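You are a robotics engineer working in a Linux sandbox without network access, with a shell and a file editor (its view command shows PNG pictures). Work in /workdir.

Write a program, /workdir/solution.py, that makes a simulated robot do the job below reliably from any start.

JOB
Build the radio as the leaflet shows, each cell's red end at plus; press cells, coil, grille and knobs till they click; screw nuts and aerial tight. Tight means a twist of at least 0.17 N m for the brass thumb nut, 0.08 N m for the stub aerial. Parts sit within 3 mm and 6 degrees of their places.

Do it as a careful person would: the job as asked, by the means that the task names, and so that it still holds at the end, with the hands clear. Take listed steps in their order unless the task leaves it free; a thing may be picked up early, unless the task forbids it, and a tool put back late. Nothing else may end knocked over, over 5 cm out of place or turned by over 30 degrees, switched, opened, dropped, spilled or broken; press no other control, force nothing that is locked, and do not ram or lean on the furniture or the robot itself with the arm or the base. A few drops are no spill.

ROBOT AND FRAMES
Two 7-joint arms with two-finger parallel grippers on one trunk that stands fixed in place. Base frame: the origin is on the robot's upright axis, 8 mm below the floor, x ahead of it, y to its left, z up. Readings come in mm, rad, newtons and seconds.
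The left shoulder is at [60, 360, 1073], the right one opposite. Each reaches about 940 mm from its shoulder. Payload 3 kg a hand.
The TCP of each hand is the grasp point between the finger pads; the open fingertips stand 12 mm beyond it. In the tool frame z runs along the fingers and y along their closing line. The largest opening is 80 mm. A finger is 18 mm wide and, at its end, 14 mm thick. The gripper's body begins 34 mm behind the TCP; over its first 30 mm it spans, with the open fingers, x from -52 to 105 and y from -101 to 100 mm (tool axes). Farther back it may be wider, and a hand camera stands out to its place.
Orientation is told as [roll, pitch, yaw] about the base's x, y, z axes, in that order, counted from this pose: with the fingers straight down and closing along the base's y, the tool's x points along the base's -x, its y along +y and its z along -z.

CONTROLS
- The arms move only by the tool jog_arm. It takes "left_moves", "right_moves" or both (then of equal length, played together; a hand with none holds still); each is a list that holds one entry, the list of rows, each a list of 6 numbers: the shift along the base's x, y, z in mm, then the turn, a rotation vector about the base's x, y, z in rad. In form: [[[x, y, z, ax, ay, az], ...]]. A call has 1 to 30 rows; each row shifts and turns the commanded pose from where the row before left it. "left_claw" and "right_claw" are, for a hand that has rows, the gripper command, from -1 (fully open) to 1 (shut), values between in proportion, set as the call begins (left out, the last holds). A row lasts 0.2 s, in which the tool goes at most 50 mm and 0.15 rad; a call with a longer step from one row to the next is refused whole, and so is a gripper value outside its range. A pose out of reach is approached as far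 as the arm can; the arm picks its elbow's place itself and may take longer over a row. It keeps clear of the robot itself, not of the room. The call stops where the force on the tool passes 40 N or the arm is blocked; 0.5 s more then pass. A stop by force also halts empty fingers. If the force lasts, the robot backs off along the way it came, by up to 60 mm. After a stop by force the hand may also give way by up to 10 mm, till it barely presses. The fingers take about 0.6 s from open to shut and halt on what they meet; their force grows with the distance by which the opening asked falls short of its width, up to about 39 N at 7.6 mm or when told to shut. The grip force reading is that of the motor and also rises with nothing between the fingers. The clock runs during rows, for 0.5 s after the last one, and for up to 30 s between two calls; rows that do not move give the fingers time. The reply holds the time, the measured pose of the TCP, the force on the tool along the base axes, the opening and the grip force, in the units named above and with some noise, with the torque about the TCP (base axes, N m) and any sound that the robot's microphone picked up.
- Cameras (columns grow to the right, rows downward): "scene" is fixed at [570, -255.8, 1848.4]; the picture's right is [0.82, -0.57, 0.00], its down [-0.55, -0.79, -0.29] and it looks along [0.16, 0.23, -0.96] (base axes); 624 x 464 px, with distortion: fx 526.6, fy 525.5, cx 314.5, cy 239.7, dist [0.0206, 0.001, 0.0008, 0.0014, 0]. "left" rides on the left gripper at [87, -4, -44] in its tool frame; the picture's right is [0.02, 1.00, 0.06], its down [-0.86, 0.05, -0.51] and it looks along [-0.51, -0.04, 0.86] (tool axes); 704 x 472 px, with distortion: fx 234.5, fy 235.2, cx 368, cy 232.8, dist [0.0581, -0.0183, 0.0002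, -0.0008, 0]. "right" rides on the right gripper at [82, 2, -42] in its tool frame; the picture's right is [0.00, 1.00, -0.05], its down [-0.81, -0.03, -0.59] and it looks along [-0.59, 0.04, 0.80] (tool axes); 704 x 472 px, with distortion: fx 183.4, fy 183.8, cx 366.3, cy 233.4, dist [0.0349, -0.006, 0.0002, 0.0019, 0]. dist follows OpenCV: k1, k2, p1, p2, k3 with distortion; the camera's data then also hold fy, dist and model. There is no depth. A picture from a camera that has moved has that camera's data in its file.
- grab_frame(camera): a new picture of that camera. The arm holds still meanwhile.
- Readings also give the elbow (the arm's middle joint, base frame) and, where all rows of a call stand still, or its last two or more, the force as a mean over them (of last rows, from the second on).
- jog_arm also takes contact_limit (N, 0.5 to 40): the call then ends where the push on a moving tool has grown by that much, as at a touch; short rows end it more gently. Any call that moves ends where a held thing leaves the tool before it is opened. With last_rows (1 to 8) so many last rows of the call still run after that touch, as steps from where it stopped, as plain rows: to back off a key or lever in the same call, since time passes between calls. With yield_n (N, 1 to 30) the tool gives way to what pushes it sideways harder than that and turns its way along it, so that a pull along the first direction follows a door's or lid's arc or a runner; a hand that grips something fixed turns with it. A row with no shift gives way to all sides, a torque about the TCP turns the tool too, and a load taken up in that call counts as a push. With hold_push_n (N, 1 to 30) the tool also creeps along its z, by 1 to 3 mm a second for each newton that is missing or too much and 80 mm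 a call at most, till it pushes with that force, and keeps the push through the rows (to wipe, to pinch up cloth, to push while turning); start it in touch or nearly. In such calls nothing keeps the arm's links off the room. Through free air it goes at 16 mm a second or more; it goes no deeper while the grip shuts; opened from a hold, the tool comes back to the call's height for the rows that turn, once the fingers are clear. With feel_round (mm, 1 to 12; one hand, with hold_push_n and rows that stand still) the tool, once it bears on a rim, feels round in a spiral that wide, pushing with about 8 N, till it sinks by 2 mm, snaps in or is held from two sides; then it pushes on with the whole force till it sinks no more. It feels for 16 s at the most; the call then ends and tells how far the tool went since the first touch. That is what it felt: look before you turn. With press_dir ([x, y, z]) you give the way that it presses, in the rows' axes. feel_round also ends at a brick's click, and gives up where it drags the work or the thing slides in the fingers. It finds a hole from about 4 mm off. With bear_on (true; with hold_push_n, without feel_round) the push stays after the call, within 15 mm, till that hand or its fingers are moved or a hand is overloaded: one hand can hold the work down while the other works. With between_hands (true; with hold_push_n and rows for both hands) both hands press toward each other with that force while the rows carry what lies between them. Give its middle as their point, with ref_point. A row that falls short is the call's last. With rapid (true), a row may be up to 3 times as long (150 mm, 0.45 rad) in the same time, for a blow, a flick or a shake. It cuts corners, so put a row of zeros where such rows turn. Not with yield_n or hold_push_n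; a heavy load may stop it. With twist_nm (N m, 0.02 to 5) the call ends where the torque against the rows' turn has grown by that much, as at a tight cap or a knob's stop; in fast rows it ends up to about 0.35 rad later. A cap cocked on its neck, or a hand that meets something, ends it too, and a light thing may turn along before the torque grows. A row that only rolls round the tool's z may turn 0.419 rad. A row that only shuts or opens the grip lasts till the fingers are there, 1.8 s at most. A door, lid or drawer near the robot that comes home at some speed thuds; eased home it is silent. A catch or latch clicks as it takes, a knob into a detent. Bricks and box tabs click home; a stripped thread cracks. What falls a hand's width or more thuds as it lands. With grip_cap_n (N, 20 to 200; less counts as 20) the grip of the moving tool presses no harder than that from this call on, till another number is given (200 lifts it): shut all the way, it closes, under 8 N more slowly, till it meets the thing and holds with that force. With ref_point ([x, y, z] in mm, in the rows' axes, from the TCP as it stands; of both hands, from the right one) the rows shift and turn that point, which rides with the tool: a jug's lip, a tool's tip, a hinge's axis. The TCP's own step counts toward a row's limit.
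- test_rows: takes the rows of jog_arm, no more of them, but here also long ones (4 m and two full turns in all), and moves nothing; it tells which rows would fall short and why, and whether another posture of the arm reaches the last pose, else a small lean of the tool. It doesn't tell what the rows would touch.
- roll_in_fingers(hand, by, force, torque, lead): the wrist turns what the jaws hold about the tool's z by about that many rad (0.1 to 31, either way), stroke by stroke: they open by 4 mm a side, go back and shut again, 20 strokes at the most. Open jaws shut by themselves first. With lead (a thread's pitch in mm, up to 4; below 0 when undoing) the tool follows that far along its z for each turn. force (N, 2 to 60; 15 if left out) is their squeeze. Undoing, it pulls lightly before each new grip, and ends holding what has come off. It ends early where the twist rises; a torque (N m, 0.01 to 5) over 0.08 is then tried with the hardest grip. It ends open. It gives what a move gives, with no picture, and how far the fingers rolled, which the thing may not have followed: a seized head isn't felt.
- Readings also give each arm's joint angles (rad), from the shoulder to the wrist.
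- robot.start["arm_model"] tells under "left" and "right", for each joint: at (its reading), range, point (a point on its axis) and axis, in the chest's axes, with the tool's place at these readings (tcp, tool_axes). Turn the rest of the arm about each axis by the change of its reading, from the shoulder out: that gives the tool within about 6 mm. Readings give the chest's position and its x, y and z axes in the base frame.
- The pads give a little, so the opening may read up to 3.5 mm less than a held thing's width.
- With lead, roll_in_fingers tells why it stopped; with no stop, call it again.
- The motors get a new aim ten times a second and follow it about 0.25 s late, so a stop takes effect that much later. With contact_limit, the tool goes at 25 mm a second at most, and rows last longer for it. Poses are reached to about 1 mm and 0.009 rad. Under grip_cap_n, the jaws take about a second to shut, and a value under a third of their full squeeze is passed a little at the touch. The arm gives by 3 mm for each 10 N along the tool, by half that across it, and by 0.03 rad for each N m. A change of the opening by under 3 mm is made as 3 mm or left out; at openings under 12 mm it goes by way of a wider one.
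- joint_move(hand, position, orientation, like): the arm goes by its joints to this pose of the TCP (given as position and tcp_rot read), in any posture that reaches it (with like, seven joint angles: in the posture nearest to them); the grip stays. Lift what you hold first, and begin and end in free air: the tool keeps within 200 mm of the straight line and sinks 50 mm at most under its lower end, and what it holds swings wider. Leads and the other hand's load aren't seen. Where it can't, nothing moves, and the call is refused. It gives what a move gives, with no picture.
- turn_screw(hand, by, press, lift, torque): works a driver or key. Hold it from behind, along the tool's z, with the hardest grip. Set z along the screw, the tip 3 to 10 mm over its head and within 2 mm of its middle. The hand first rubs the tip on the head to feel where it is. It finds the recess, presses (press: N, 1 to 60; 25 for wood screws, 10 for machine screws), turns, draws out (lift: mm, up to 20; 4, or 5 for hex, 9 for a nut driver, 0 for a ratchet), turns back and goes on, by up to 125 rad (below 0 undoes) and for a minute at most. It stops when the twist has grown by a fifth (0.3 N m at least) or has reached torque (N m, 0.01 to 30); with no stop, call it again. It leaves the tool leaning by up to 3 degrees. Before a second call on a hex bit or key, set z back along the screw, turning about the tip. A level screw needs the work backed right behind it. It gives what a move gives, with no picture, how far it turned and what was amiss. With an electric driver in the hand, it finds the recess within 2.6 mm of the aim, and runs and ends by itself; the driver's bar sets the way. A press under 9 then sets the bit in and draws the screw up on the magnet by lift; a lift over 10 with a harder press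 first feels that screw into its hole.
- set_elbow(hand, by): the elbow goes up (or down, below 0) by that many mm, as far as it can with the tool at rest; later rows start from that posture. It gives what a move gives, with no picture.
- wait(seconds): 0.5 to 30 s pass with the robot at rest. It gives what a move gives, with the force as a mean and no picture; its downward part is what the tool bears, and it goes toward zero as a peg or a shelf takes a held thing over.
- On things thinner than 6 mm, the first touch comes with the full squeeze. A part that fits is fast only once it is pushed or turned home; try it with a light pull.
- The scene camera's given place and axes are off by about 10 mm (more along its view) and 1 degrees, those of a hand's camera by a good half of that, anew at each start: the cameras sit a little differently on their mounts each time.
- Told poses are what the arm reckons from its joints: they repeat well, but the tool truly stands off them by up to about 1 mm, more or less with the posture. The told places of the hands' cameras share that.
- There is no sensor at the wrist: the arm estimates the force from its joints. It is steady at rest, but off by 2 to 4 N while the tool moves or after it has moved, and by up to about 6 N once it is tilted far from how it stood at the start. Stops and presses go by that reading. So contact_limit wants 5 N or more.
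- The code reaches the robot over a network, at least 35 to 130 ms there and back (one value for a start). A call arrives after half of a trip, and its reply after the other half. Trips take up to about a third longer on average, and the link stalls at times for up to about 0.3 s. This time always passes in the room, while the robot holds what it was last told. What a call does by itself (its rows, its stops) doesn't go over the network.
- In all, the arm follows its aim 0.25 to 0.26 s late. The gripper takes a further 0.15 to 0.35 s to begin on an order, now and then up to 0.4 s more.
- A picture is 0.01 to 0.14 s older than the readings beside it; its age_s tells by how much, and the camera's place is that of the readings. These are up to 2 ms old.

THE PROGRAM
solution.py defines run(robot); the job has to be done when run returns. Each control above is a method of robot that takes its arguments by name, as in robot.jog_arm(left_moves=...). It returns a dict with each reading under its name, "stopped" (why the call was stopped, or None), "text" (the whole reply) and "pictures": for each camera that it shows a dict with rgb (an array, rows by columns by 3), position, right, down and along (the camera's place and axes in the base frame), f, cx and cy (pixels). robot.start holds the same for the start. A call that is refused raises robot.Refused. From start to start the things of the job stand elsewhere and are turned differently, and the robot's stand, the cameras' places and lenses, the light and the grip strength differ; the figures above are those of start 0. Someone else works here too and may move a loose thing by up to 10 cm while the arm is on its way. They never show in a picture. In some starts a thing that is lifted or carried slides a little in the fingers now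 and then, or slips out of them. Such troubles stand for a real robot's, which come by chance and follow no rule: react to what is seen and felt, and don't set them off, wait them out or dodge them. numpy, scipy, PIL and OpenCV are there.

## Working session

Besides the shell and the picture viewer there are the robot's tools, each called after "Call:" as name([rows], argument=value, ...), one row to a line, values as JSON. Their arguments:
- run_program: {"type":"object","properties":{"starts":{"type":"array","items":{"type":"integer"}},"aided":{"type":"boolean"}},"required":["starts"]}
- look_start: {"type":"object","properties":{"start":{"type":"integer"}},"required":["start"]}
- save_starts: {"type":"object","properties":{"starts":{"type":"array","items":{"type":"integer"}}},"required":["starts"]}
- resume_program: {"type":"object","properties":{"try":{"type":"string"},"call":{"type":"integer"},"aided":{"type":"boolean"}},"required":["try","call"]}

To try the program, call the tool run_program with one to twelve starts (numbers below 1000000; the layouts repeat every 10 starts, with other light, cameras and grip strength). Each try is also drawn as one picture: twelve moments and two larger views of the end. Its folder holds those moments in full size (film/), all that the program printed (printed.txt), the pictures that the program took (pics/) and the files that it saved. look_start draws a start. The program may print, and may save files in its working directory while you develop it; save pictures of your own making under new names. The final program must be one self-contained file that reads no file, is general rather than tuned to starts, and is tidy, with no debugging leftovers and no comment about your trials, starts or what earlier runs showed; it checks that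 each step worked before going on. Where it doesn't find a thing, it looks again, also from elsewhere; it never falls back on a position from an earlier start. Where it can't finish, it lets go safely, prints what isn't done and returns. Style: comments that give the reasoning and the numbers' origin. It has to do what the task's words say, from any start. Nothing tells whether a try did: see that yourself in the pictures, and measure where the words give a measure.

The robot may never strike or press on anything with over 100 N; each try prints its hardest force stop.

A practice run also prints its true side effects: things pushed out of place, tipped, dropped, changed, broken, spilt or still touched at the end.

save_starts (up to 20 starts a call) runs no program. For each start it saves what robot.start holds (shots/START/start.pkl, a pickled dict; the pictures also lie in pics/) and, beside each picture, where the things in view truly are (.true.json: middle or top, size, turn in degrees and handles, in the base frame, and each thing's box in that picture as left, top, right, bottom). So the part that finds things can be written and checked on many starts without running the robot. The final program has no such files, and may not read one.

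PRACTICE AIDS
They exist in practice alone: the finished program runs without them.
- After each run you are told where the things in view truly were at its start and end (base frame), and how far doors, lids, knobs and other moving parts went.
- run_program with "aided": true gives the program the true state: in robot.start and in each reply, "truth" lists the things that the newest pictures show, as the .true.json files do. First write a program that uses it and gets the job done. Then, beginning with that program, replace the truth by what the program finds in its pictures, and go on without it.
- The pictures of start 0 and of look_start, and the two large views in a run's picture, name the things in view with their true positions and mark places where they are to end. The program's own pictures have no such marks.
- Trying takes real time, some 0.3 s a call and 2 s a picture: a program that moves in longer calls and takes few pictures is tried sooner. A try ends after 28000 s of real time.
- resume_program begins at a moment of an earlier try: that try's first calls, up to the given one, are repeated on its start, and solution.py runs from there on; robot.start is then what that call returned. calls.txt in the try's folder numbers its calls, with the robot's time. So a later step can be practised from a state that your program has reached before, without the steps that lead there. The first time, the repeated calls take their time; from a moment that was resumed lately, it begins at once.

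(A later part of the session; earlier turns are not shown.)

```bash
cd /workdir && cat src/p1_geom.py src/p2_models.py
```

```text
import collections
import functools
import itertools
import re

import cv2
import numpy as np
from numpy.linalg import inv
from scipy.spatial.transform import Rotation

# ---------------------------------------------------------------- frames
# Lengths are in mm, angles in rad, forces in N. A pose is a 4 x 4 matrix.

UP = np.array([0.0, 0.0, 1.0])


def frame(xyz=(0, 0, 0), turn=(0, 0, 0)):
    """The pose at xyz, turned by a rotation vector."""
    pose = np.eye(4)
    pose[:3, :3] = cv2.Rodrigues(np.array(turn, float))[0]
    pose[:3, 3] = xyz
    return pose


def flat(x, y, z, yaw=0.0):
    """A level pose."""
    return frame((x, y, z), (0, 0, yaw))


def apply(pose, points):
    return np.asarray(points, float) @ pose[:3, :3].T + pose[:3, 3]


def raised(pose, height):
    return frame((0, 0, height)) @ pose


def yaw_of(pose):
    return float(np.arctan2(pose[1, 0], pose[0, 0]))


def tilt_of(pose):
    return float(np.arccos(np.clip(pose[2, 2], -1, 1)))


def turn_between(start, end):
    """The rotation vector, in base axes, that takes one pose's axes to the other's."""
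    return Rotation.from_matrix(end[:3, :3] @ start[:3, :3].T).as_rotvec()


def wrap(angle, period=2 * np.pi):
    return (angle + period / 2) % period - period / 2


def length(vectors):
    return np.linalg.norm(vectors, axis=-1)


def unit(vectors):
    return vectors / (length(vectors)[..., None] + 1e-12)


def spaced(low, high, step):
    """Middles of equal pieces, each about a step long."""
    count = max(1, int(round((high - low) / step)))
    return low + (np.arange(count) + 0.5) * (high - low) / count


# ---------------------------------------------------------------- solids


class Solid:
    """A box, or a round body about its z, with its foot on z = 0 of its own frame.

    size is the half width along x and y; a round body's size is its radius at foot and top.
    paint names the colour of side and top. edges tells which edges show well in pictures:
    t the top ones, s the upright ones or a round body's outline, f those at the foot, and
    n only the near half of the top (a hole, whose far wall blurs its rim).
    """

    def __init__(self, pose, size, height, is_round, paint, edges):
        self.pose, self.back = pose, inv(pose)
        self.size, self.height = np.array(size, float), float(height)
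        self.is_round, self.edges = is_round, edges
        self.paint = paint if isinstance(paint, tuple) else (paint, paint)
        self.middle = apply(pose, (0, 0, height / 2))
        self.radius = np.hypot(max(size) if is_round else np.hypot(*size), height / 2)

    def rim(self, level, step):
        """Points round the foot (level 0) or top (level 1), with their outward directions."""
        if self.is_round:
            radius = self.size[0] + level * (self.size[1] - self.size[0])
            angles = spaced(0, 2 * np.pi, min(0.6, step / radius))
            outward = np.c_[np.cos(angles), np.sin(angles), 0 * angles]
            return outward * radius + UP * level * self.height, outward
        points, outward = [], []
        for axis, sign in itertools.product((0, 1), (-1, 1)):
            # Blur rounds off the corners, so the last 0.8 mm of an edge is left out.
            reach = max(self.size[1 - axis] - 0.8, 0.01)
            along = spaced(-reach, reach, step)
            normal = np.eye(3)[axis] * sign
            points.append(normal * self.size[axis] + np.outer(along, np.eye(3)[1 - axis]))
            outward.append(np.tile(normal, (len(along), 1)))
        return np.vstack(points) + UP * level * self.height, np.vstack(outward)

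    def edge_points(self, eye, step):
        """Points on the edges as seen from eye, and the edges' directions there."""
        eye = apply(self.back, eye)
        points, ways = [np.zeros((0, 3))], [np.zeros((0, 3))]
        for code, level in (("t", 1), ("f", 0), ("n", 1)):
            if code in self.edges:
                rim, outward = self.rim(level, step)
                keep = np.sum((eye - rim) * outward, 1) > (-5 if code == "n" else -np.inf)
                points.append(rim[keep])
                ways.append(np.cross(UP, outward[keep]))
        if "s" in self.edges:
            levels = spaced(0.08, 0.92, step / self.height)[:, None]
            for foot, top in self.upright_edges(eye):
                points.append(foot + levels * (top - foot))
                ways.append(np.tile(unit(top - foot), (len(levels), 1)))
        return apply(self.pose, np.vstack(points)), np.vstack(ways) @ self.pose[:3, :3].T

    def upright_edges(self, eye):
        lift = UP * self.height
        if not self.is_round:
            feet = [np.r_[self.size * signs, 0] for signs in itertools.product((-1, 1), repeat=2)]
            return [(foot, foot + lift) for foot in feet]
        # The outline of a cone runs where the view grazes it.
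        widening = (self.size[1] - self.size[0]) / self.height
        graze = (self.size[0] + widening * eye[2]) / (np.hypot(eye[0], eye[1]) + 1e-9)
        if abs(graze) >= 1:
            return []
        angles = np.arctan2(eye[1], eye[0]) + np.arccos(graze) * np.array([-1, 1])
        outward = np.c_[np.cos(angles), np.sin(angles), 0 * angles]
        return [(way * self.size[0], way * self.size[1] + lift) for way in outward]

    def face_points(self, step):
        """Points spread over the faces, their outward directions, and whether they lie on the top."""
        wide = (max(self.size),) * 2 if self.is_round else self.size
        grid = np.array([(x, y, 0) for x in spaced(-wide[0], wide[0], step)
                         for y in spaced(-wide[1], wide[1], step)])
        foot, top = (grid[length(grid) < radius] if self.is_round else grid for radius in self.size)
        faces = [(top + UP * self.height, 0 * top + UP)]
        if self.height > 0.5:
            faces += [(foot, 0 * foot - UP)]
        if self.height > 2:
            faces += [self.rim(level, step) for level in spaced(0, 1, step / self.height)]
        points, outward = (np.vstack(column) for column in zip(*faces))
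        return apply(self.pose, points), outward @ self.pose[:3, :3].T, np.arange(len(points)) < len(top)

    def blocks(self, eye, points, margin=-0.2):
        """Whether the solid, grown by margin, stands between eye and each point."""
        start = apply(self.back, eye) - UP * self.height / 2
        way = (points - eye) @ self.pose[:3, :3] + 1e-9
        half = np.r_[self.size, self.height / 2] + margin
        if self.is_round:
            half[:2] = self.size.min() + margin
        if half.min() <= 0:
            return np.zeros(len(points), bool)
        first, second = (-half - start) / way, (half - start) / way
        enter, leave = np.minimum(first, second), np.maximum(first, second)
        if self.is_round:
            square = np.sum(way[:, :2] ** 2, 1)
            nearest = -(way[:, :2] @ start[:2]) / square
            room = nearest ** 2 - (start[:2] @ start[:2] - half[0] ** 2) / square
            chord = np.where(room > 0, np.sqrt(np.abs(room)), -1.0)
            enter[:, :2], leave[:, :2] = (nearest - chord)[:, None], (nearest + chord)[:, None]
        return np.maximum(enter.max(1), 0) < np.minimum(leave.min(1), 1)

    def distance(self, points):
        """How far each point lies outside the solid (below 0: inside)."""
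        local = apply(self.back, points)
        upward = np.abs(local[:, 2] - self.height / 2) - self.height / 2
        if self.is_round:
            beyond = np.c_[length(local[:, :2]) - self.size.max(), upward]
        else:
            beyond = np.c_[np.abs(local[:, :2]) - self.size, upward]
        return length(np.maximum(beyond, 0)) + np.minimum(beyond.max(1), 0)


def box(x, y, wide, deep, foot, top, paint=None, edges=""):
    return Solid(frame((x, y, foot)), (wide / 2, deep / 2), top - foot, False, paint, edges)


def disc(x, y, diameter, foot, top, paint=None, edges=""):
    """An upright round body; with two diameters (foot, top) it is a cone."""
    radii = np.ones(2) * diameter / 2
    return Solid(frame((x, y, foot)), radii, top - foot, True, paint, edges)


def rod(start, end, diameter, paint=None, edges=""):
    """A round body that lies along the x axis."""
    pose = frame((start, 0, 0), (0, np.pi / 2, 0))
    return Solid(pose, (diameter / 2,) * 2, end - start, True, paint, edges)


def hidden(solids, eye, points, margin=-0.2):
    """Whether any of the solids hides each point from eye."""
    covered = np.zeros(len(points), bool)
    sight = unit(points - eye)
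    for solid in solids:
        toward = solid.middle - eye
        passing = toward @ toward - (sight @ toward) ** 2
        near = np.flatnonzero(~covered & (passing < (solid.radius + abs(margin) * 2) ** 2))
        if len(near):
            covered[near] = solid.blocks(eye, points[near], margin)
    return covered


# ---------------------------------------------------------------- the parts
# Shapes were measured from close pictures, to about 0.2 mm. Each part's frame has its origin
# in the middle of its underside (cell and coil: on the axis). The shells' x runs along the
# long side from the speaker to the choke, their y toward the coil.

POSTS = ((-102, -52), (102, 52))
SHAFTS = {"blue board": (12, -36), "green board": (78, -36)}
PEG_SPAN = {"blue board": 17, "green board": 22}
CELL_ROWS = (43, 8)
CELL_X, COIL_AT, SPEAKER_AT, CHOKE_AT, AERIAL_AT = 20, (-62, 50), (-62, 0), (90, 12), (-100, 50)
FLOOR, RIM, FACE = 4.0, 15.0, 28.4  # back shell's floor and rim; front shell's face over its edge


def back_shell():
    solids = [box(0, 0, 240, 140, 0, FLOOR, "brown")]
    solids += [box(0, y, 240, 3.6, FLOOR, RIM, "brown", "t") for y in (-68.2, 68.2)]
    solids += [box(x, 0, 3.6, 133, FLOOR, RIM, "brown", "t") for x in (-118.2, 118.2)]
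    for post in POSTS:
        solids += [disc(*post, 12, FLOOR, 41, "brown", "s"), disc(*post, 5.8, 41, 57, None, "s")]
    for name, (x, y) in SHAFTS.items():
        solids += [box(x, y, 51.8, 35.8, FLOOR, 7, (None, name.split()[0]), "t")]
        solids += [disc(x + side * PEG_SPAN[name], y + 12, 4, 7, 15, None, "s") for side in (-1, 1)]
    corners = list(itertools.product((-1, 1), repeat=2))
    for y in CELL_ROWS:
        solids += [box(CELL_X, y, 29, 13, FLOOR, FLOOR + 0.3, None, "t")]  # the minus and plus label
        solids += [box(CELL_X + side * 34.4, y, 2.2, 10, FLOOR, 23.7, None, "t") for side in (-1, 1)]
        solids += [box(CELL_X + a * 19.5, y + b * 10.9, 6, 3, FLOOR, 20, None, "t") for a, b in corners]
    x, y = COIL_AT
    solids += [box(x + side * 27.9, y, 2.2, 10, FLOOR, 22.2, None, "t") for side in (-1, 1)]
    solids += [box(x + a * 15.6, y + b * 9.9, 6, 3, FLOOR, 19, None, "t") for a, b in corners]
    solids += [disc(*SPEAKER_AT, 35.5, FLOOR, 16.3, None, "s"), disc(*SPEAKER_AT, 29.7, 16.3, 16.4, None, "t")]
    solids += [box(*CHOKE_AT, 35.3, 31.2, FLOOR, 10.7, None, "t"), box(*CHOKE_AT, 30.2, 26.1, 10.7, 10.8, None, "t")]
    return solids


def front_shell():
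    solids = [box(0, 0, 240, 140, 0, FACE, (None, "cream"), "tsf"),
              box(20, 20, 94, 24, FACE, 43.4), box(20, 20, 90, 20, 43.4, 43.5, None, "t")]  # the dial and its scale
    holes = [(*SPEAKER_AT, 46.7)] + [(*at, 7.3) for at in POSTS] + [(*at, 9.3) for at in SHAFTS.values()]
    solids += [disc(x, y, width, FACE, FACE + 0.1, None, "n") for x, y, width in holes]
    return solids + [disc(*AERIAL_AT, 18.2, FACE, 29.4, None, "t"), disc(*AERIAL_AT, 5, 29.4, 38, None, "s")]


def board(name):
    return [box(0, 0, 56, 40, 0, 1.6, name.split()[0], "t"), box(0, 0, 17.8, 17.8, 1.6, 21.2, None, "ts"),
            disc(0, 0, 8.5, 21.2, 24), disc(0, 0, 6, 24, 50, None, "s"),
            disc(20, -11, 8, 1.6, 9, None, "ts"), box(-19.5, -12.3, 10.5, 7, 1.6, 4.3, None, "t")] + [
                disc(side * PEG_SPAN[name], 12, 5.1, 1.6, 1.7, None, "n") for side in (-1, 1)]


MODELS = {
    "back": back_shell(),
    "front": front_shell(),
    "coil": [rod(-19, 19, 15.5, "copper", "s"), rod(-26, -19, 10, None, "sf"), rod(19, 26, 10, None, "st")],
    "cell": [rod(-31.9, 21.5, 17.9, "purple", "sf"), rod(21.5, 31.2, 17.7, "red", "stf")],
    "choke": [box(0, 0, 27.5, 23.5, 0, 22.8, ("grey", None), "tsf"), box(0, 0, 17, 23, 22.8, 25.8, (None, "orange"), "t")],
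    "speaker": [disc(0, 0, 27, 0, 19.4, "black", "sf"), disc(0, 0, 56, 19.4, 28.7, None, "tsf"),
                disc(0, 0, 50.4, 28.7, 28.8, "black", "t")],
    "blue board": board("blue board"),
    "green board": board("green board"),
    "nut": [disc(0, 0, 14, 0, 4, "brass", "f"), disc(0, 0, 24.6, 4, 14.6, "brass", "tsf"), disc(0, 0, 6.3, 14.6, 14.7, None, "t")],
    "grille": [disc(0, 0, 45, 0, 5.6, "black", "f"), disc(0, 0, 55.4, 5.6, 14.4, "black", "tsf")],
    "red knob": [disc(0, 0, (24.5, 20.4), 0, 17.6, "red", "tsf")],
    "white knob": [disc(0, 0, (32.4, 28.2), 0, 17.6, ("whitish", "pale"), "tsf")],
    "aerial": [disc(0, 0, 22.8, 0, 15.3, None, "tsf"), disc(0, 0, (22, 13), 15.3, 18.5),
               disc(0, 0, 11.3, 18.5, 63, "black", "sf"), disc(0, 0, 12.6, 63, 69, "black", "ts")],
}
REST = {"coil": 7.5, "cell": 8.5}  # the two rods, and the height of their axes over the bench
FLIPPED = ("front", "blue board", "green board")  # these look much alike when turned half round
# One simple body round each part, for planning.
OUTLINES = {
    "back": box(0, 0, 240, 140, 0, 57), "front": box(0, 0, 240, 140, 0, 44),
    "coil": box(0, 0, 52, 15.5, -7.5, 7.5), "cell": box(0, 0, 65, 18, -8.5, 8.5), "choke": box(0, 0, 28, 24, 0, 27),
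    "blue board": box(0, 0, 56, 40, 0, 50), "green board": box(0, 0, 56, 40, 0, 50),
    "speaker": disc(0, 0, 56, 0, 29), "grille": disc(0, 0, 56, 0, 16), "nut": disc(0, 0, 25, 0, 15),
    "red knob": disc(0, 0, 24.5, 0, 18), "white knob": disc(0, 0, 32.4, 0, 18), "aerial": disc(0, 0, 23, 0, 70),
}


@functools.cache
def skin_of(kind):
    return np.vstack([solid.face_points(3 if solid.radius < 60 else 5)[0] for solid in MODELS[kind]])


def heights_of(kind, pose):
    """How high the points of a part's skin lie."""
    return skin_of(kind) @ pose[2, :3] + pose[2, 3]


@functools.cache
def gripper(opening):
    """The hand in the tool frame: its body, then the fingers, which slant outward over the pads."""
    solids = [box(0, 0, 40, 202, -50, -34), box(0, 0, 60, 202, -105, -50), box(-37, 0, 33, 32, -84, -44)]
    for side in (-1, 1):
        solids += [box(0, side * (opening / 2 + (inner + outer) / 2), 18, outer - inner, *span)
                   for inner, outer, span in ((0, 14.5, (-6, 12)), (3, 20, (-14, -6)), (7, 26.5, (-34, -14)))]
    return solids


def whole_hand(opening):
    """The same with camera and wrist, which the camera itself never sees."""
    return [box(96, 0, 40, 40, -85, -45), disc(0, 0, 100, -260, -105)] + gripper(round(opening))
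```

```bash
cd /workdir && cat src/p3_vision.py
```

```text
# ---------------------------------------------------------------- pictures


def edge_floor(brightness):
    """The change per pixel that an edge must pass: the grain plus the streaks of the bench."""
    return 2 + 0.03 * brightness


# Colours as logarithms against the bench's own, which cancels light and colour cast: the mean
# and the spread of (brightness, red less green, blue less green), measured on the parts.
PAINTS = {
    "bench": ((-0.05, 0.0, 0.0), (0.3, 0.07, 0.045)),
    "scuff": ((0.17, 0.17, -0.03), (0.15, 0.06, 0.06)),
    "black": ((-1.0, 0.15, 0.1), (0.5, 0.07, 0.07)),
    "steel": ((0.1, 0.17, 0.12), (0.22, 0.06, 0.06)),
    "pale": ((0.7, 0.22, 0.03), (0.18, 0.06, 0.1)),
    "brown": ((-0.7, 0.36, 0.04), (0.45, 0.07, 0.06)),
    "blue": ((-0.25, -0.15, 0.63), (0.3, 0.2, 0.17)),
    "green": ((-0.35, -0.42, -0.22), (0.3, 0.18, 0.08)),
    "brass": ((-0.1, 0.33, -0.4), (0.45, 0.09, 0.13)),
    "copper": ((-0.45, 0.65, -0.28), (0.4, 0.16, 0.15)),
    "red": ((-0.2, 1.1, 0.03), (0.4, 0.25, 0.18)),
    "purple": ((0.08, 0.4, 0.62), (0.4, 0.13, 0.18)),
}
# Colours that pass for one paint in the light and for another in the shade.
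SHADES = {"cream": ("pale", "scuff"), "whitish": ("pale", "steel", "scuff"), "grey": ("steel", "black", "brown"),
          "orange": ("red", "copper")}
UNSEEN = 255


def shows(labels, paint):
    return np.isin(labels, [list(PAINTS).index(shade) for shade in SHADES.get(paint, (paint,))])


class Lens:
    """What has been learnt about one hand's camera."""

    def __init__(self):
        self.mount = np.eye(4)  # the true camera in the told camera's axes
        self.bias = np.zeros(3)  # how far this arm's readings lie from the mean of both arms'
        self.bench_colour = None


class View:
    """A picture of a hand's camera, with the places of camera and tool."""

    def __init__(self, picture, lens, tool, opening):
        self.lens, self.tool = lens, tool
        told = frame(picture["position"] - lens.bias)
        axes = np.array([picture["right"], picture["down"], picture["along"]], float)
        told[:3, :3] = Rotation.from_matrix(axes.T).as_matrix()
        self.on_tool = inv(tool) @ told
        self.focal = np.array([picture["f"], picture.get("fy", picture["f"])])
        self.centre = np.array([picture["cx"], picture["cy"]])
        self.dist = np.array(picture.get("dist", np.zeros(5)), float)
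        self.image = cv2.GaussianBlur(picture["rgb"].astype(np.float32), (0, 0), 0.6)
        self.shape = np.array(self.image.shape[1::-1])
        self.hand_solids = gripper(round(opening))
        self.others = []  # (key, solids, pose) of the things known to stand in the picture

    @property
    def camera(self):
        return self.tool @ self.on_tool @ self.lens.mount

    def pixels(self, points):
        """Where points, given in the camera's axes, show."""
        depth = np.maximum(points[..., 2], 1.0)
        x, y = np.clip(points[..., 0] / depth, -2.6, 2.6), np.clip(points[..., 1] / depth, -1.9, 1.9)
        k1, k2, p1, p2, k3 = self.dist
        r = x * x + y * y
        stretch = 1 + r * (k1 + r * (k2 + r * k3))
        bent = np.stack([x * stretch + 2 * p1 * x * y + p2 * (r + 2 * x * x),
                         y * stretch + 2 * p2 * x * y + p1 * (r + 2 * y * y)], -1)
        return bent * self.focal + self.centre

    def project(self, points):
        return self.pixels(apply(inv(self.camera), points))

    def in_picture(self, points):
        local = apply(inv(self.camera), points)
        pixels = self.pixels(local)
        # The lens formula folds back beyond about 60 degrees off the axis (tangent 1.7).
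        return pixels, (length(local[:, :2]) < 1.7 * local[:, 2]) & np.all((pixels > 6) & (pixels < self.shape - 7), 1)

    def sees(self, points, but=None):
        """Whether points are in the picture and hidden neither by the hand nor by other things."""
        seen = self.in_picture(points)[1]
        # Margins: the hand's outline is rough; an edge close to another thing's is unsafe.
        for solids, pose, margin in [(self.hand_solids, self.tool, 1.5)] + [
                (solids, pose, 0.5) for key, solids, pose in self.others if key is not but]:
            back = inv(pose)
            seen[seen] = ~hidden(solids, apply(back, self.camera[:3, 3]), apply(back, points[seen]), margin)
        return seen

    def labels(self):
        """The likeliest paint of each pixel."""
        red, green, blue = np.log((self.image + 8) / (self.lens.bench_colour + 8)).transpose(2, 0, 1)
        measures = ((red + green + blue) / 3, red - green, blue - green)
        costs = [sum(((measure - m) / s) ** 2 / 2 + float(np.log(s)) for measure, m, s in zip(measures, *paint))
                 for paint in PAINTS.values()]
        return np.argmin(costs, 0).astype(np.uint8)

    def paints_at(self, points):
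        """The label that shows at each point; UNSEEN behind the fingers or outside the picture."""
        pixels, seen = self.in_picture(points)
        back = inv(self.tool)
        seen[seen] = ~hidden(self.hand_solids, apply(back, self.camera[:3, 3]), apply(back, points[seen]), 1.5)
        columns, rows = np.round(pixels[seen]).astype(int).T
        labels = np.full(len(points), UNSEEN, np.uint8)
        labels[seen] = self.labels[rows, columns]
        return labels

    def edge_maps(self):
        """For 8 directions, how clearly an edge runs across it within a pixel of each place."""
        smooth = cv2.GaussianBlur(self.image, (0, 0), 0.6)
        dx, dy = (cv2.Sobel(smooth, cv2.CV_32F, *order) / 8 for order in ((1, 0), (0, 1)))
        xx, xy, yy = (np.einsum("ijk,ijk->ij", a, b) for a, b in ((dx, dx), (dx, dy), (dy, dy)))
        total = xx + yy + edge_floor(length(cv2.blur(smooth, (7, 7)))) ** 2
        maps = []
        for angle in np.arange(8) * np.pi / 8:
            c, s = float(np.cos(angle)), float(np.sin(angle))
            clear = ((c * c * xx + 2 * c * s * xy + s * s * yy) / total) ** 2
            maps.append(cv2.GaussianBlur((255 * clear).astype(np.uint8), (0, 0), 0.8))
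        return np.array(maps)

    def sample(self, pixels, image=None):
        image = self.image if image is None else image
        count = pixels.size // 2
        # OpenCV takes at most 32767 points in a row, so they are laid out in a block.
        block = np.resize(pixels.astype(np.float32), (count // 1024 + 1, 1024, 2))
        values = cv2.remap(image, block, None, cv2.INTER_LINEAR, borderMode=cv2.BORDER_REPLICATE)
        return values.reshape((-1,) + image.shape[2:])[:count].reshape(pixels.shape[:-1] + image.shape[2:])


# ---------------------------------------------------------------- fitting models to edges


class Outline:
    """The edges of a model that one view should show, and the edges found near them."""

    def __init__(self, view, solids, pose, key=None):
        self.view = view
        eye = apply(inv(pose), view.camera[:3, 3])
        step = max(1.2, 2.5 * length(eye) / view.focal[0])  # a point every 2.5 pixels
        parts = [solid.edge_points(eye, step) for solid in solids if solid.edges]
        self.points, self.ways = (np.vstack(column) for column in zip(*parts))
        self.owner = np.concatenate([[i] * len(part[0]) for i, part in enumerate(parts)])
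        keep = ~hidden(solids, eye, self.points)
        keep[keep] = view.sees(apply(pose, self.points[keep]), key)
        # An edge that is seen end on has no direction in the picture.
        keep &= np.abs(np.sum(unit(self.points - eye) * self.ways, 1)) < 0.95
        self.points, self.ways, self.owner = self.points[keep], self.ways[keep], self.owner[keep]

    def pixels(self, in_camera):
        return self.view.pixels(apply(in_camera, self.points))

    def lay(self, in_camera):
        self.start = self.pixels(in_camera)
        self.along = unit(self.view.pixels(apply(in_camera, self.points + 0.1 * self.ways)) - self.start)
        self.across = self.along[:, ::-1] * (1, -1)

    def profile(self, in_camera, reach):
        """Samples the change of colour across each edge, reach pixels to both sides."""
        self.lay(in_camera)
        offsets = np.arange(-np.ceil(reach) - 1, np.ceil(reach) + 1.1, 0.5)
        line = self.start[:, None] + offsets[:, None] * self.across[:, None]
        colour = sum(self.view.sample(line + shift * self.along[:, None]) for shift in (-1.2, 0, 1.2)) / 3
        change = colour[:, 2:] - colour[:, :-2]
        self.offsets, self.change = offsets[1:-1], length(change)
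        self.floor = edge_floor(length(colour.mean(1)))[:, None]

    def match(self, in_camera, reach):
        """Picks for each point the best edge near it."""
        self.profile(in_camera, reach)
        before, here, after = self.change[:, :-2], self.change[:, 1:-1], self.change[:, 2:]
        offsets = self.offsets[1:-1] + 0.25 * (after - before) / np.maximum(2 * here - before - after, 1e-6)
        strength = np.where((here >= before) & (here > after), here ** 2 / (here ** 2 + self.floor ** 2), 0)
        merit = strength * np.sqrt(here) * np.exp(-0.5 * np.clip(offsets / (0.6 * reach), -9, 9) ** 2)
        best = (np.arange(len(merit)), merit.argmax(1))
        self.weight = strength[best]
        self.miss = np.where(self.weight > 0, offsets[best], 0)

    def shifts(self, in_camera):
        return np.sum((self.pixels(in_camera) - self.start) * self.across, 1)


def seek_edges(outlines, placer, ranges, values):
    """Tries a grid of values, each within its range, for the best agreement of edges.

    Over so short a way the pixels move about in proportion to the values.
    """
    values, free = np.array(values, float), np.flatnonzero(ranges)
    nudged = [placer(values + np.eye(len(values))[i] * ranges[i] * 0.01) for i in free]
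    slopes = []
    for index, (outline, pose) in enumerate(zip(outlines, placer(values))):
        outline.lay(pose)
        slopes.append(np.array([(outline.pixels(poses[index]) - outline.start) * 100 for poses in nudged]))
    # Grid steps of about 2 pixels, as wide as an edge shows in the maps.
    travel = np.sqrt(np.mean(np.sum(np.concatenate(slopes, 1) ** 2, 2), 1))
    counts = np.ceil(travel / 2)
    while np.prod(2 * counts + 1) > 60000:
        counts[np.argmin(travel / (counts - 0.99))] -= 1
    grid = np.stack(np.meshgrid(*[np.linspace(-1, 1, int(2 * n + 1)) for n in counts]), -1).reshape(-1, len(free))
    score = np.zeros(len(grid))
    stride = 1 + sum(len(outline.points) for outline in outlines) // 350
    for outline, slope in zip(outlines, slopes):
        maps, (wide, high) = outline.view.edge_maps, outline.view.shape
        way = np.round(np.arctan2(outline.across[:, 1], outline.across[:, 0]) * 8 / np.pi).astype(int) % 8
        for i in range(0, len(way), stride):
            x, y = (outline.start[i] + 0.5 + grid @ slope[:, i]).astype(int).T
            score += maps[way[i]][np.clip(y, 0, high - 1), np.clip(x, 0, wide - 1)]
    values[free] += grid[score.argmax()] * np.array(ranges)[free]
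    return values


def solve_edges(outlines, placer, spreads, values, widths):
    """One step of robust least squares toward the edges that the outlines have matched.

    placer(values) gives the model's pose in each outline's camera; spreads tell how far each
    value may plausibly be from 0. Returns the values and the share of the edges found there.
    """
    def shifts(at):
        return np.concatenate([outline.shifts(pose) for outline, pose in zip(outlines, placer(at))])

    spreads, now = np.array(spreads, float), shifts(values)
    slopes = np.array([(shifts(values + nudge) - now) * 1e3 for nudge in np.diag(spreads * 1e-3)]).T
    miss = np.concatenate([outline.miss for outline in outlines]) - now
    weight = np.concatenate([outline.weight for outline in outlines])
    step = np.zeros(len(values))
    for width in widths:
        trust = weight / (1 + ((miss - slopes @ step) / width) ** 2)
        step = np.linalg.solve(slopes.T @ (slopes * trust[:, None]) + np.eye(len(values)),
                               slopes.T @ (trust * miss) - values / spreads)
    support = weight * (np.abs(miss - slopes @ step) < 1.0)
    return values + step * spreads, float(support.sum() / (len(support) + 3))


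def fit_edges(outlines, placer, spreads, values, reaches):
    """Moves values until the outlines lie on the pictures' edges, looking ever less far."""
    values, support = np.array(values, float), 0.0
    for reach in reaches:
        for outline, pose in zip(outlines, placer(values)):
            outline.match(pose, reach)
        values, support = solve_edges(outlines, placer, spreads, values, np.array([0.6, 0.4, 0.3, 0.3]) * reach)
    return values, support


def moved(pose, values):
    """The pose shifted along its own axes, then turned about its z and, with 6 values, tipped."""
    return pose @ frame(values[:3], (*(values[4:6] if len(values) > 4 else (0, 0)), values[3]))


def fit_model(views, solids, pose, ranges, spreads, key=None, axes=None):
    """The pose near this one at which the model agrees best with the views, and its support.

    ranges tell how far to search and spreads how far off it may plausibly be: along x, y, z
    and about z, x, y of axes (if none are given, the model's own).
    """
    axes = pose if axes is None else axes
    values, support, offset = np.zeros(len(spreads)), 0.0, inv(axes) @ pose
    for stage, reaches in enumerate(((3, 2), (2, 1.5, 1.5))):
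        outlines = [Outline(view, solids, moved(axes, values) @ offset, key) for view in views]
        outlines = [outline for outline in outlines if len(outline.points) > 8]
        if not outlines:
            return pose, 0.0
        cameras = [inv(outline.view.camera) for outline in outlines]

        def placer(at):
            return [camera @ moved(axes, at) @ offset for camera in cameras]

        if stage == 0 and np.any(ranges):
            values = seek_edges(outlines, placer, np.r_[ranges, np.zeros(len(values) - len(ranges))], values)
        values, support = fit_edges(outlines, placer, spreads, values, reaches)
    return moved(axes, values) @ offset, support


def calibrate(views, shell):
    """Finds how one hand's camera truly sits, from views of the back shell from all round.

    Returns the camera's correction, the shell's pose as that arm reckons it, and the support.
    """
    solids, outlines = MODELS["back"], []
    for view in views:
        # A camera sits up to 7 mm off, so at first each view gets a pose of the shell of its own.
        pose, support = fit_model([view], solids, shell, (11, 11, 9, 0.03), (9, 9, 9, 0.05, 0.003, 0.003))
        if support > 0.3:
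            outlines.append(Outline(view, solids, pose))
            outlines[-1].match(inv(view.camera) @ pose, 1.5)
    if len(outlines) < 3:
        return np.eye(4), shell, 0.0

    def placer(at):
        return [inv(outline.view.camera @ frame(at[4:7], at[7:])) @ moved(shell, at[:4]) for outline in outlines]

    spreads, values = (20, 20, 20, 0.1, 4, 4, 4, 0.01, 0.01, 0.01), np.zeros(10)
    for widths in ((20, 10, 5), (4, 2, 1)):
        values, _ = solve_edges(outlines, placer, spreads, values, widths)
    outlines = [Outline(view, solids, moved(shell, values[:4])) for view in views]
    outlines = [outline for outline in outlines if len(outline.points) > 8]
    values, support = fit_edges(outlines, placer, spreads, values, (3, 2, 1.5, 1.5))
    return frame(values[4:7], values[7:]), moved(shell, values[:4]), support


# ---------------------------------------------------------------- finding parts


@functools.cache
def painted_points(kind):
    """For each paint of a part, points spread over it and their outward directions."""
    found, step = {}, np.clip(OUTLINES[kind].radius / 10, 3.5, 10)
    for solid in MODELS[kind]:
        points, outward, on_top = solid.face_points(step)
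        for paint, which in zip(solid.paint, (~on_top, on_top)):
            if paint:
                found.setdefault(paint, []).append(np.c_[points, outward][which])
    return {paint: np.hsplit(np.vstack(rows), 2) for paint, rows in found.items()}


def paints_facing(kind, eye):
    """For each paint, the points on it that show from eye, and not at a grazing angle."""
    for paint, (points, outward) in painted_points(kind).items():
        points = points[np.sum(unit(eye - points) * outward, 1) > 0.35]
        yield paint, points[~hidden(MODELS[kind], eye, points)]


@functools.cache
def marks_of(kind):
    """(paint, points, weight): where a part shows each paint from above, and a ring where it doesn't."""
    # From straight above, the aerial shows next to nothing.
    eye = np.array([2000.0 if kind == "aerial" else 0, 0, 2000])
    marks = [(paint, points) for paint, points in paints_facing(kind, eye) if len(points)]
    paint, points = max(marks, key=lambda mark: len(mark[1]))
    rim, outward = OUTLINES[kind].rim(0, OUTLINES[kind].radius / 6)
    ring = rim + (3 + OUTLINES[kind].radius / 10) * outward + UP * points[:, 2].mean()
    weights = np.sqrt([len(mark[1]) for mark in marks])
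    return [(*mark, weight) for mark, weight in zip(marks, weights / weights.sum())] + [(paint, ring, -1.2)]


class Ground:
    """A patch of the bench as a grid, and the paints that some views show over it."""

    def __init__(self, views, low, high, level, step):
        self.views, self.level, self.step = views, level, step
        self.points = np.stack(np.meshgrid(np.arange(low[0], high[0], step), np.arange(low[1], high[1], step),
                                           [level], indexing="ij"), -1)[:, :, 0]
        self.labels = functools.cache(self.labels)
        self.share = functools.cache(self.share)

    def labels(self, height):
        points = self.points.reshape(-1, 3) + UP * height
        return np.array([view.paints_at(points).reshape(self.points.shape[:2]) for view in self.views])

    def share(self, paint, height):
        """For each place, which share of the views that see it show this paint."""
        labels = self.labels(height)
        return (shows(labels, paint).sum(0) / ((labels != UNSEEN).sum(0) + 0.2)).astype(np.float32)

    def likely_poses(self, kind, count, where=True):
        """The poses at which the part's colours fit best, one for each place."""
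        outline, (rows, columns) = OUTLINES[kind], self.points.shape[:2]
        turns = 1 if outline.is_round else int(np.pi * outline.radius / (1.5 * self.step)) * 2
        yaws, pad = np.arange(turns) * 2 * np.pi / turns, int(outline.radius / self.step) + 8
        scores = np.zeros((turns, rows, columns), np.float32)
        for paint, points, weight in marks_of(kind):
            heights = np.round((points[:, 2] + REST.get(kind, 0)) / 4.5) * 4.5
            for height in np.unique(heights):
                share = np.pad(self.share(paint, height), pad) * np.float32(weight / len(points))
                for score, yaw in zip(scores, yaws):
                    cells = np.round(apply(flat(0, 0, 0, yaw), points[heights == height]) / self.step).astype(int)
                    for i, j, _ in cells + pad:
                        score += share[i:i + rows, j:j + columns]
        # The floor, the leaflet and the next table show such colours too, but have no bench round them.
        around = cv2.GaussianBlur(self.share("bench", 0), (0, 0), outline.radius / self.step)
        best, poses = scores.max(0) * np.clip(4 * around, 0.4, 1) * where, []
        while len(poses) < count and best.max() > 0.2:
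            i, j = np.unravel_index(best.argmax(), best.shape)
            poses.append(raised(flat(*self.points[i, j], yaws[scores[:, i, j].argmax()]), REST.get(kind, 0)))
            best[length(self.points - self.points[i, j]) < 1.3 * outline.size.min() + 4] = 0
        return poses


def colour_fit(views, kind, pose, key=None):
    """How well the views show the part's paints where they should, from 0 to 1."""
    hits = {paint: [] for paint in painted_points(kind)}
    for view in views:
        for paint, points in paints_facing(kind, apply(inv(pose), view.camera[:3, 3])):
            points = apply(pose, points)
            hits[paint].extend(shows(view.paints_at(points[view.sees(points, key)]), paint))
    # Each paint counts alike, unless hardly any of it is in sight.
    weights = [len(row) / (len(row) + 10) for row in hits.values()]
    share = np.dot(weights, [sum(row) / (len(row) + 1) for row in hits.values()]) / (sum(weights) + 1e-3)
    # Deep in the hand's shadow colours tell little, so clear edges alone may confirm a known thing.
    return max(float(share), 0.35 if key else 0)


def examine(views, kind, pose, reach, key=None, flips=False):
    """Fits a part that lies within reach mm of this pose. Returns its pose and the fit's quality."""
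    outline, results = OUTLINES[kind], []
    turn = 0 if outline.is_round else min(0.25, reach / outline.radius)
    for flip in (0, np.pi) if flips and kind in FLIPPED else (0,):
        fitted, support = fit_model(views, MODELS[kind], pose @ flat(0, 0, 0, flip), (reach, reach, 0, turn),
                                    (reach + 2, reach + 2, 0.7, 2 * turn + 0.01 * (not outline.is_round) + 1e-6), key)
        results.append((fitted, support * colour_fit(views, kind, fitted, key)))
    return max(results, key=lambda result: result[1])


# ---------------------------------------------------------------- finding a part that has fallen


def orientations(kind):
    """All the ways in which a part may lie, in steps of about 12 mm at its rim."""
    outline = OUTLINES[kind]
    step, steepest = min(0.4, 12 / outline.radius), 0.5 if kind == "front" else np.pi / 2 if kind in REST else np.pi
    for tilt in np.linspace(0, steepest, round(steepest / step) + 1):
        cone, circle = (spaced(0, 2 * np.pi, step / max(sine, 1e-3)) for sine in (np.sin(tilt), 1))
        yaws, spins = (cone, (0,)) if outline.is_round else (circle, LENGTHWISE if kind in REST else cone)
        for yaw, spin in itertools.product(yaws, spins):
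            yield flat(0, 0, 0, yaw) @ frame(turn=(0, tilt, 0)) @ flat(0, 0, 0, spin)


def paint_votes(view, paint, points):
    """3 where a point shows in this paint (2 if a known thing accounts for it), 0 where in another, else 1."""
    known = np.zeros(view.labels.shape, np.uint8)
    for _, solids, pose in view.others:
        for solid in solids:
            corners = apply(pose @ solid.pose, np.vstack([solid.rim(level, 6)[0] for level in (0, 1)]))
            pixels, seen = view.in_picture(corners)
            if paint in solid.paint and seen.any():
                cv2.fillConvexPoly(known, cv2.convexHull(np.round(pixels).astype(np.int32)), 1)
    labels = view.paints_at(points)
    explained = view.sample(view.project(points), cv2.dilate(known, np.ones((3, 3), np.uint8)))
    return np.where(shows(labels, paint), 3 - explained, labels == UNSEEN).astype(np.int16)


def tumbled_poses(views, kind, place, reach, count):
    """The poses, at any tilt and up to 85 mm over a place on the bench, at which a part's colours fit best."""
    outline = OUTLINES[kind]
    step = np.clip(outline.radius / 8, 3, 8)
    pad, wide, high = (int(size / step) + 1 for size in (outline.radius, reach, 85))
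    ranges = [np.arange(-pad, high + pad)] + [np.arange(-wide - pad, wide + pad)] * 2
    cells = np.stack(np.meshgrid(*ranges, indexing="ij"), -1).reshape(-1, 3)[:, [1, 2, 0]]
    # In the flattened block, a shift in space is a shift of the index, which makes the sums fast.
    strides = np.array([len(ranges[2]), 1, len(ranges[2]) ** 2])
    inner = np.flatnonzero((np.abs(cells[:, :2]).max(1) < wide) & (cells[:, 2] > 0) & (cells[:, 2] < high))
    first, span = inner[0], inner[-1] + 1 - inner[0]
    votes = [(unit(view.camera[:3, 3] - place), points - outline.middle, outward,
              paint_votes(view, paint, place + step * cells))
             for view in views for paint, (points, outward) in painted_points(kind).items()]
    found, skin = [], skin_of(kind) - outline.middle
    for turn in orientations(kind):
        total, used = np.zeros(span, np.int16), 0
        for eye, points, outward, vote in votes:
            # Points are picked evenly over what shows; small patches of a paint tell much, so they get more.
            shown = np.cumsum(np.maximum(outward @ (turn[:3, :3].T @ eye), 0))
            picks = np.searchsorted(shown, np.arange(0.5, shown[-1], np.sqrt(len(points)) / 6))
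            for offset in np.round(apply(turn, points[picks]) / step).astype(int) @ strides + first:
                total += vote[offset:offset + span]
            used += len(picks)
        above = inner[cells[inner, 2] >= np.floor(-(skin @ turn[2, :3]).min() / step)]  # none of it is in the bench
        best = above[total[above - first].argmax()]
        found.append((total[best - first] - 1.5 * used, frame(place + step * cells[best]) @ turn))
    poses, alike = [], min(0.6, 18 / outline.radius)
    for _, pose in sorted(found, key=lambda entry: -entry[0]):
        if len(poses) < count and not any(length(pose[:3, 3] - other[:3, 3]) < 10 and
                                          length(turn_between(pose, other)) < alike for other in poses):
            poses.append(pose)
    return [pose @ frame(-outline.middle) for pose in poses]


def examine_tumbled(views, kind, pose, reach, key=None):
    """Like examine, for a part that may be off in height and tilt as well."""
    outline = OUTLINES[kind]
    turns = np.array([not outline.is_round, kind not in REST, True]) * 1.5 / outline.radius
    pose, support = fit_model(views, MODELS[kind], pose, reach * np.r_[1, 1, 1, turns],
                              (reach + 1) * np.r_[1, 1, 1, turns + 1e-6], key, pose @ frame(outline.middle))
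    if kind in REST:  # a rod is the same all round, so its y is laid level
        pose = pose @ frame(turn=(-np.arctan2(pose[2, 1], pose[2, 2]), 0, 0))
    return pose, support * colour_fit(views, kind, pose, key)


def best_tumbled(views, kind, poses):
    """The best fit from any of these poses, or from their look-alikes, and its quality."""
    def best(starts):
        fits = [examine_tumbled(views, kind, pose, 5) for pose in starts]
        # From a small height, a part seldom lands on its head.
        return max(fits, key=lambda fit: fit[1] * (1 - 0.06 * tilt_of(fit[0])))[0]

    middle = frame(OUTLINES[kind].middle)
    pose = best(poses) @ middle
    turns = np.vstack([np.zeros(3), np.pi * np.eye(3), np.pi / 2 * UP])
    return examine_tumbled(views, kind, best([pose @ frame(turn=turn) @ inv(middle) for turn in turns]), 2)
```

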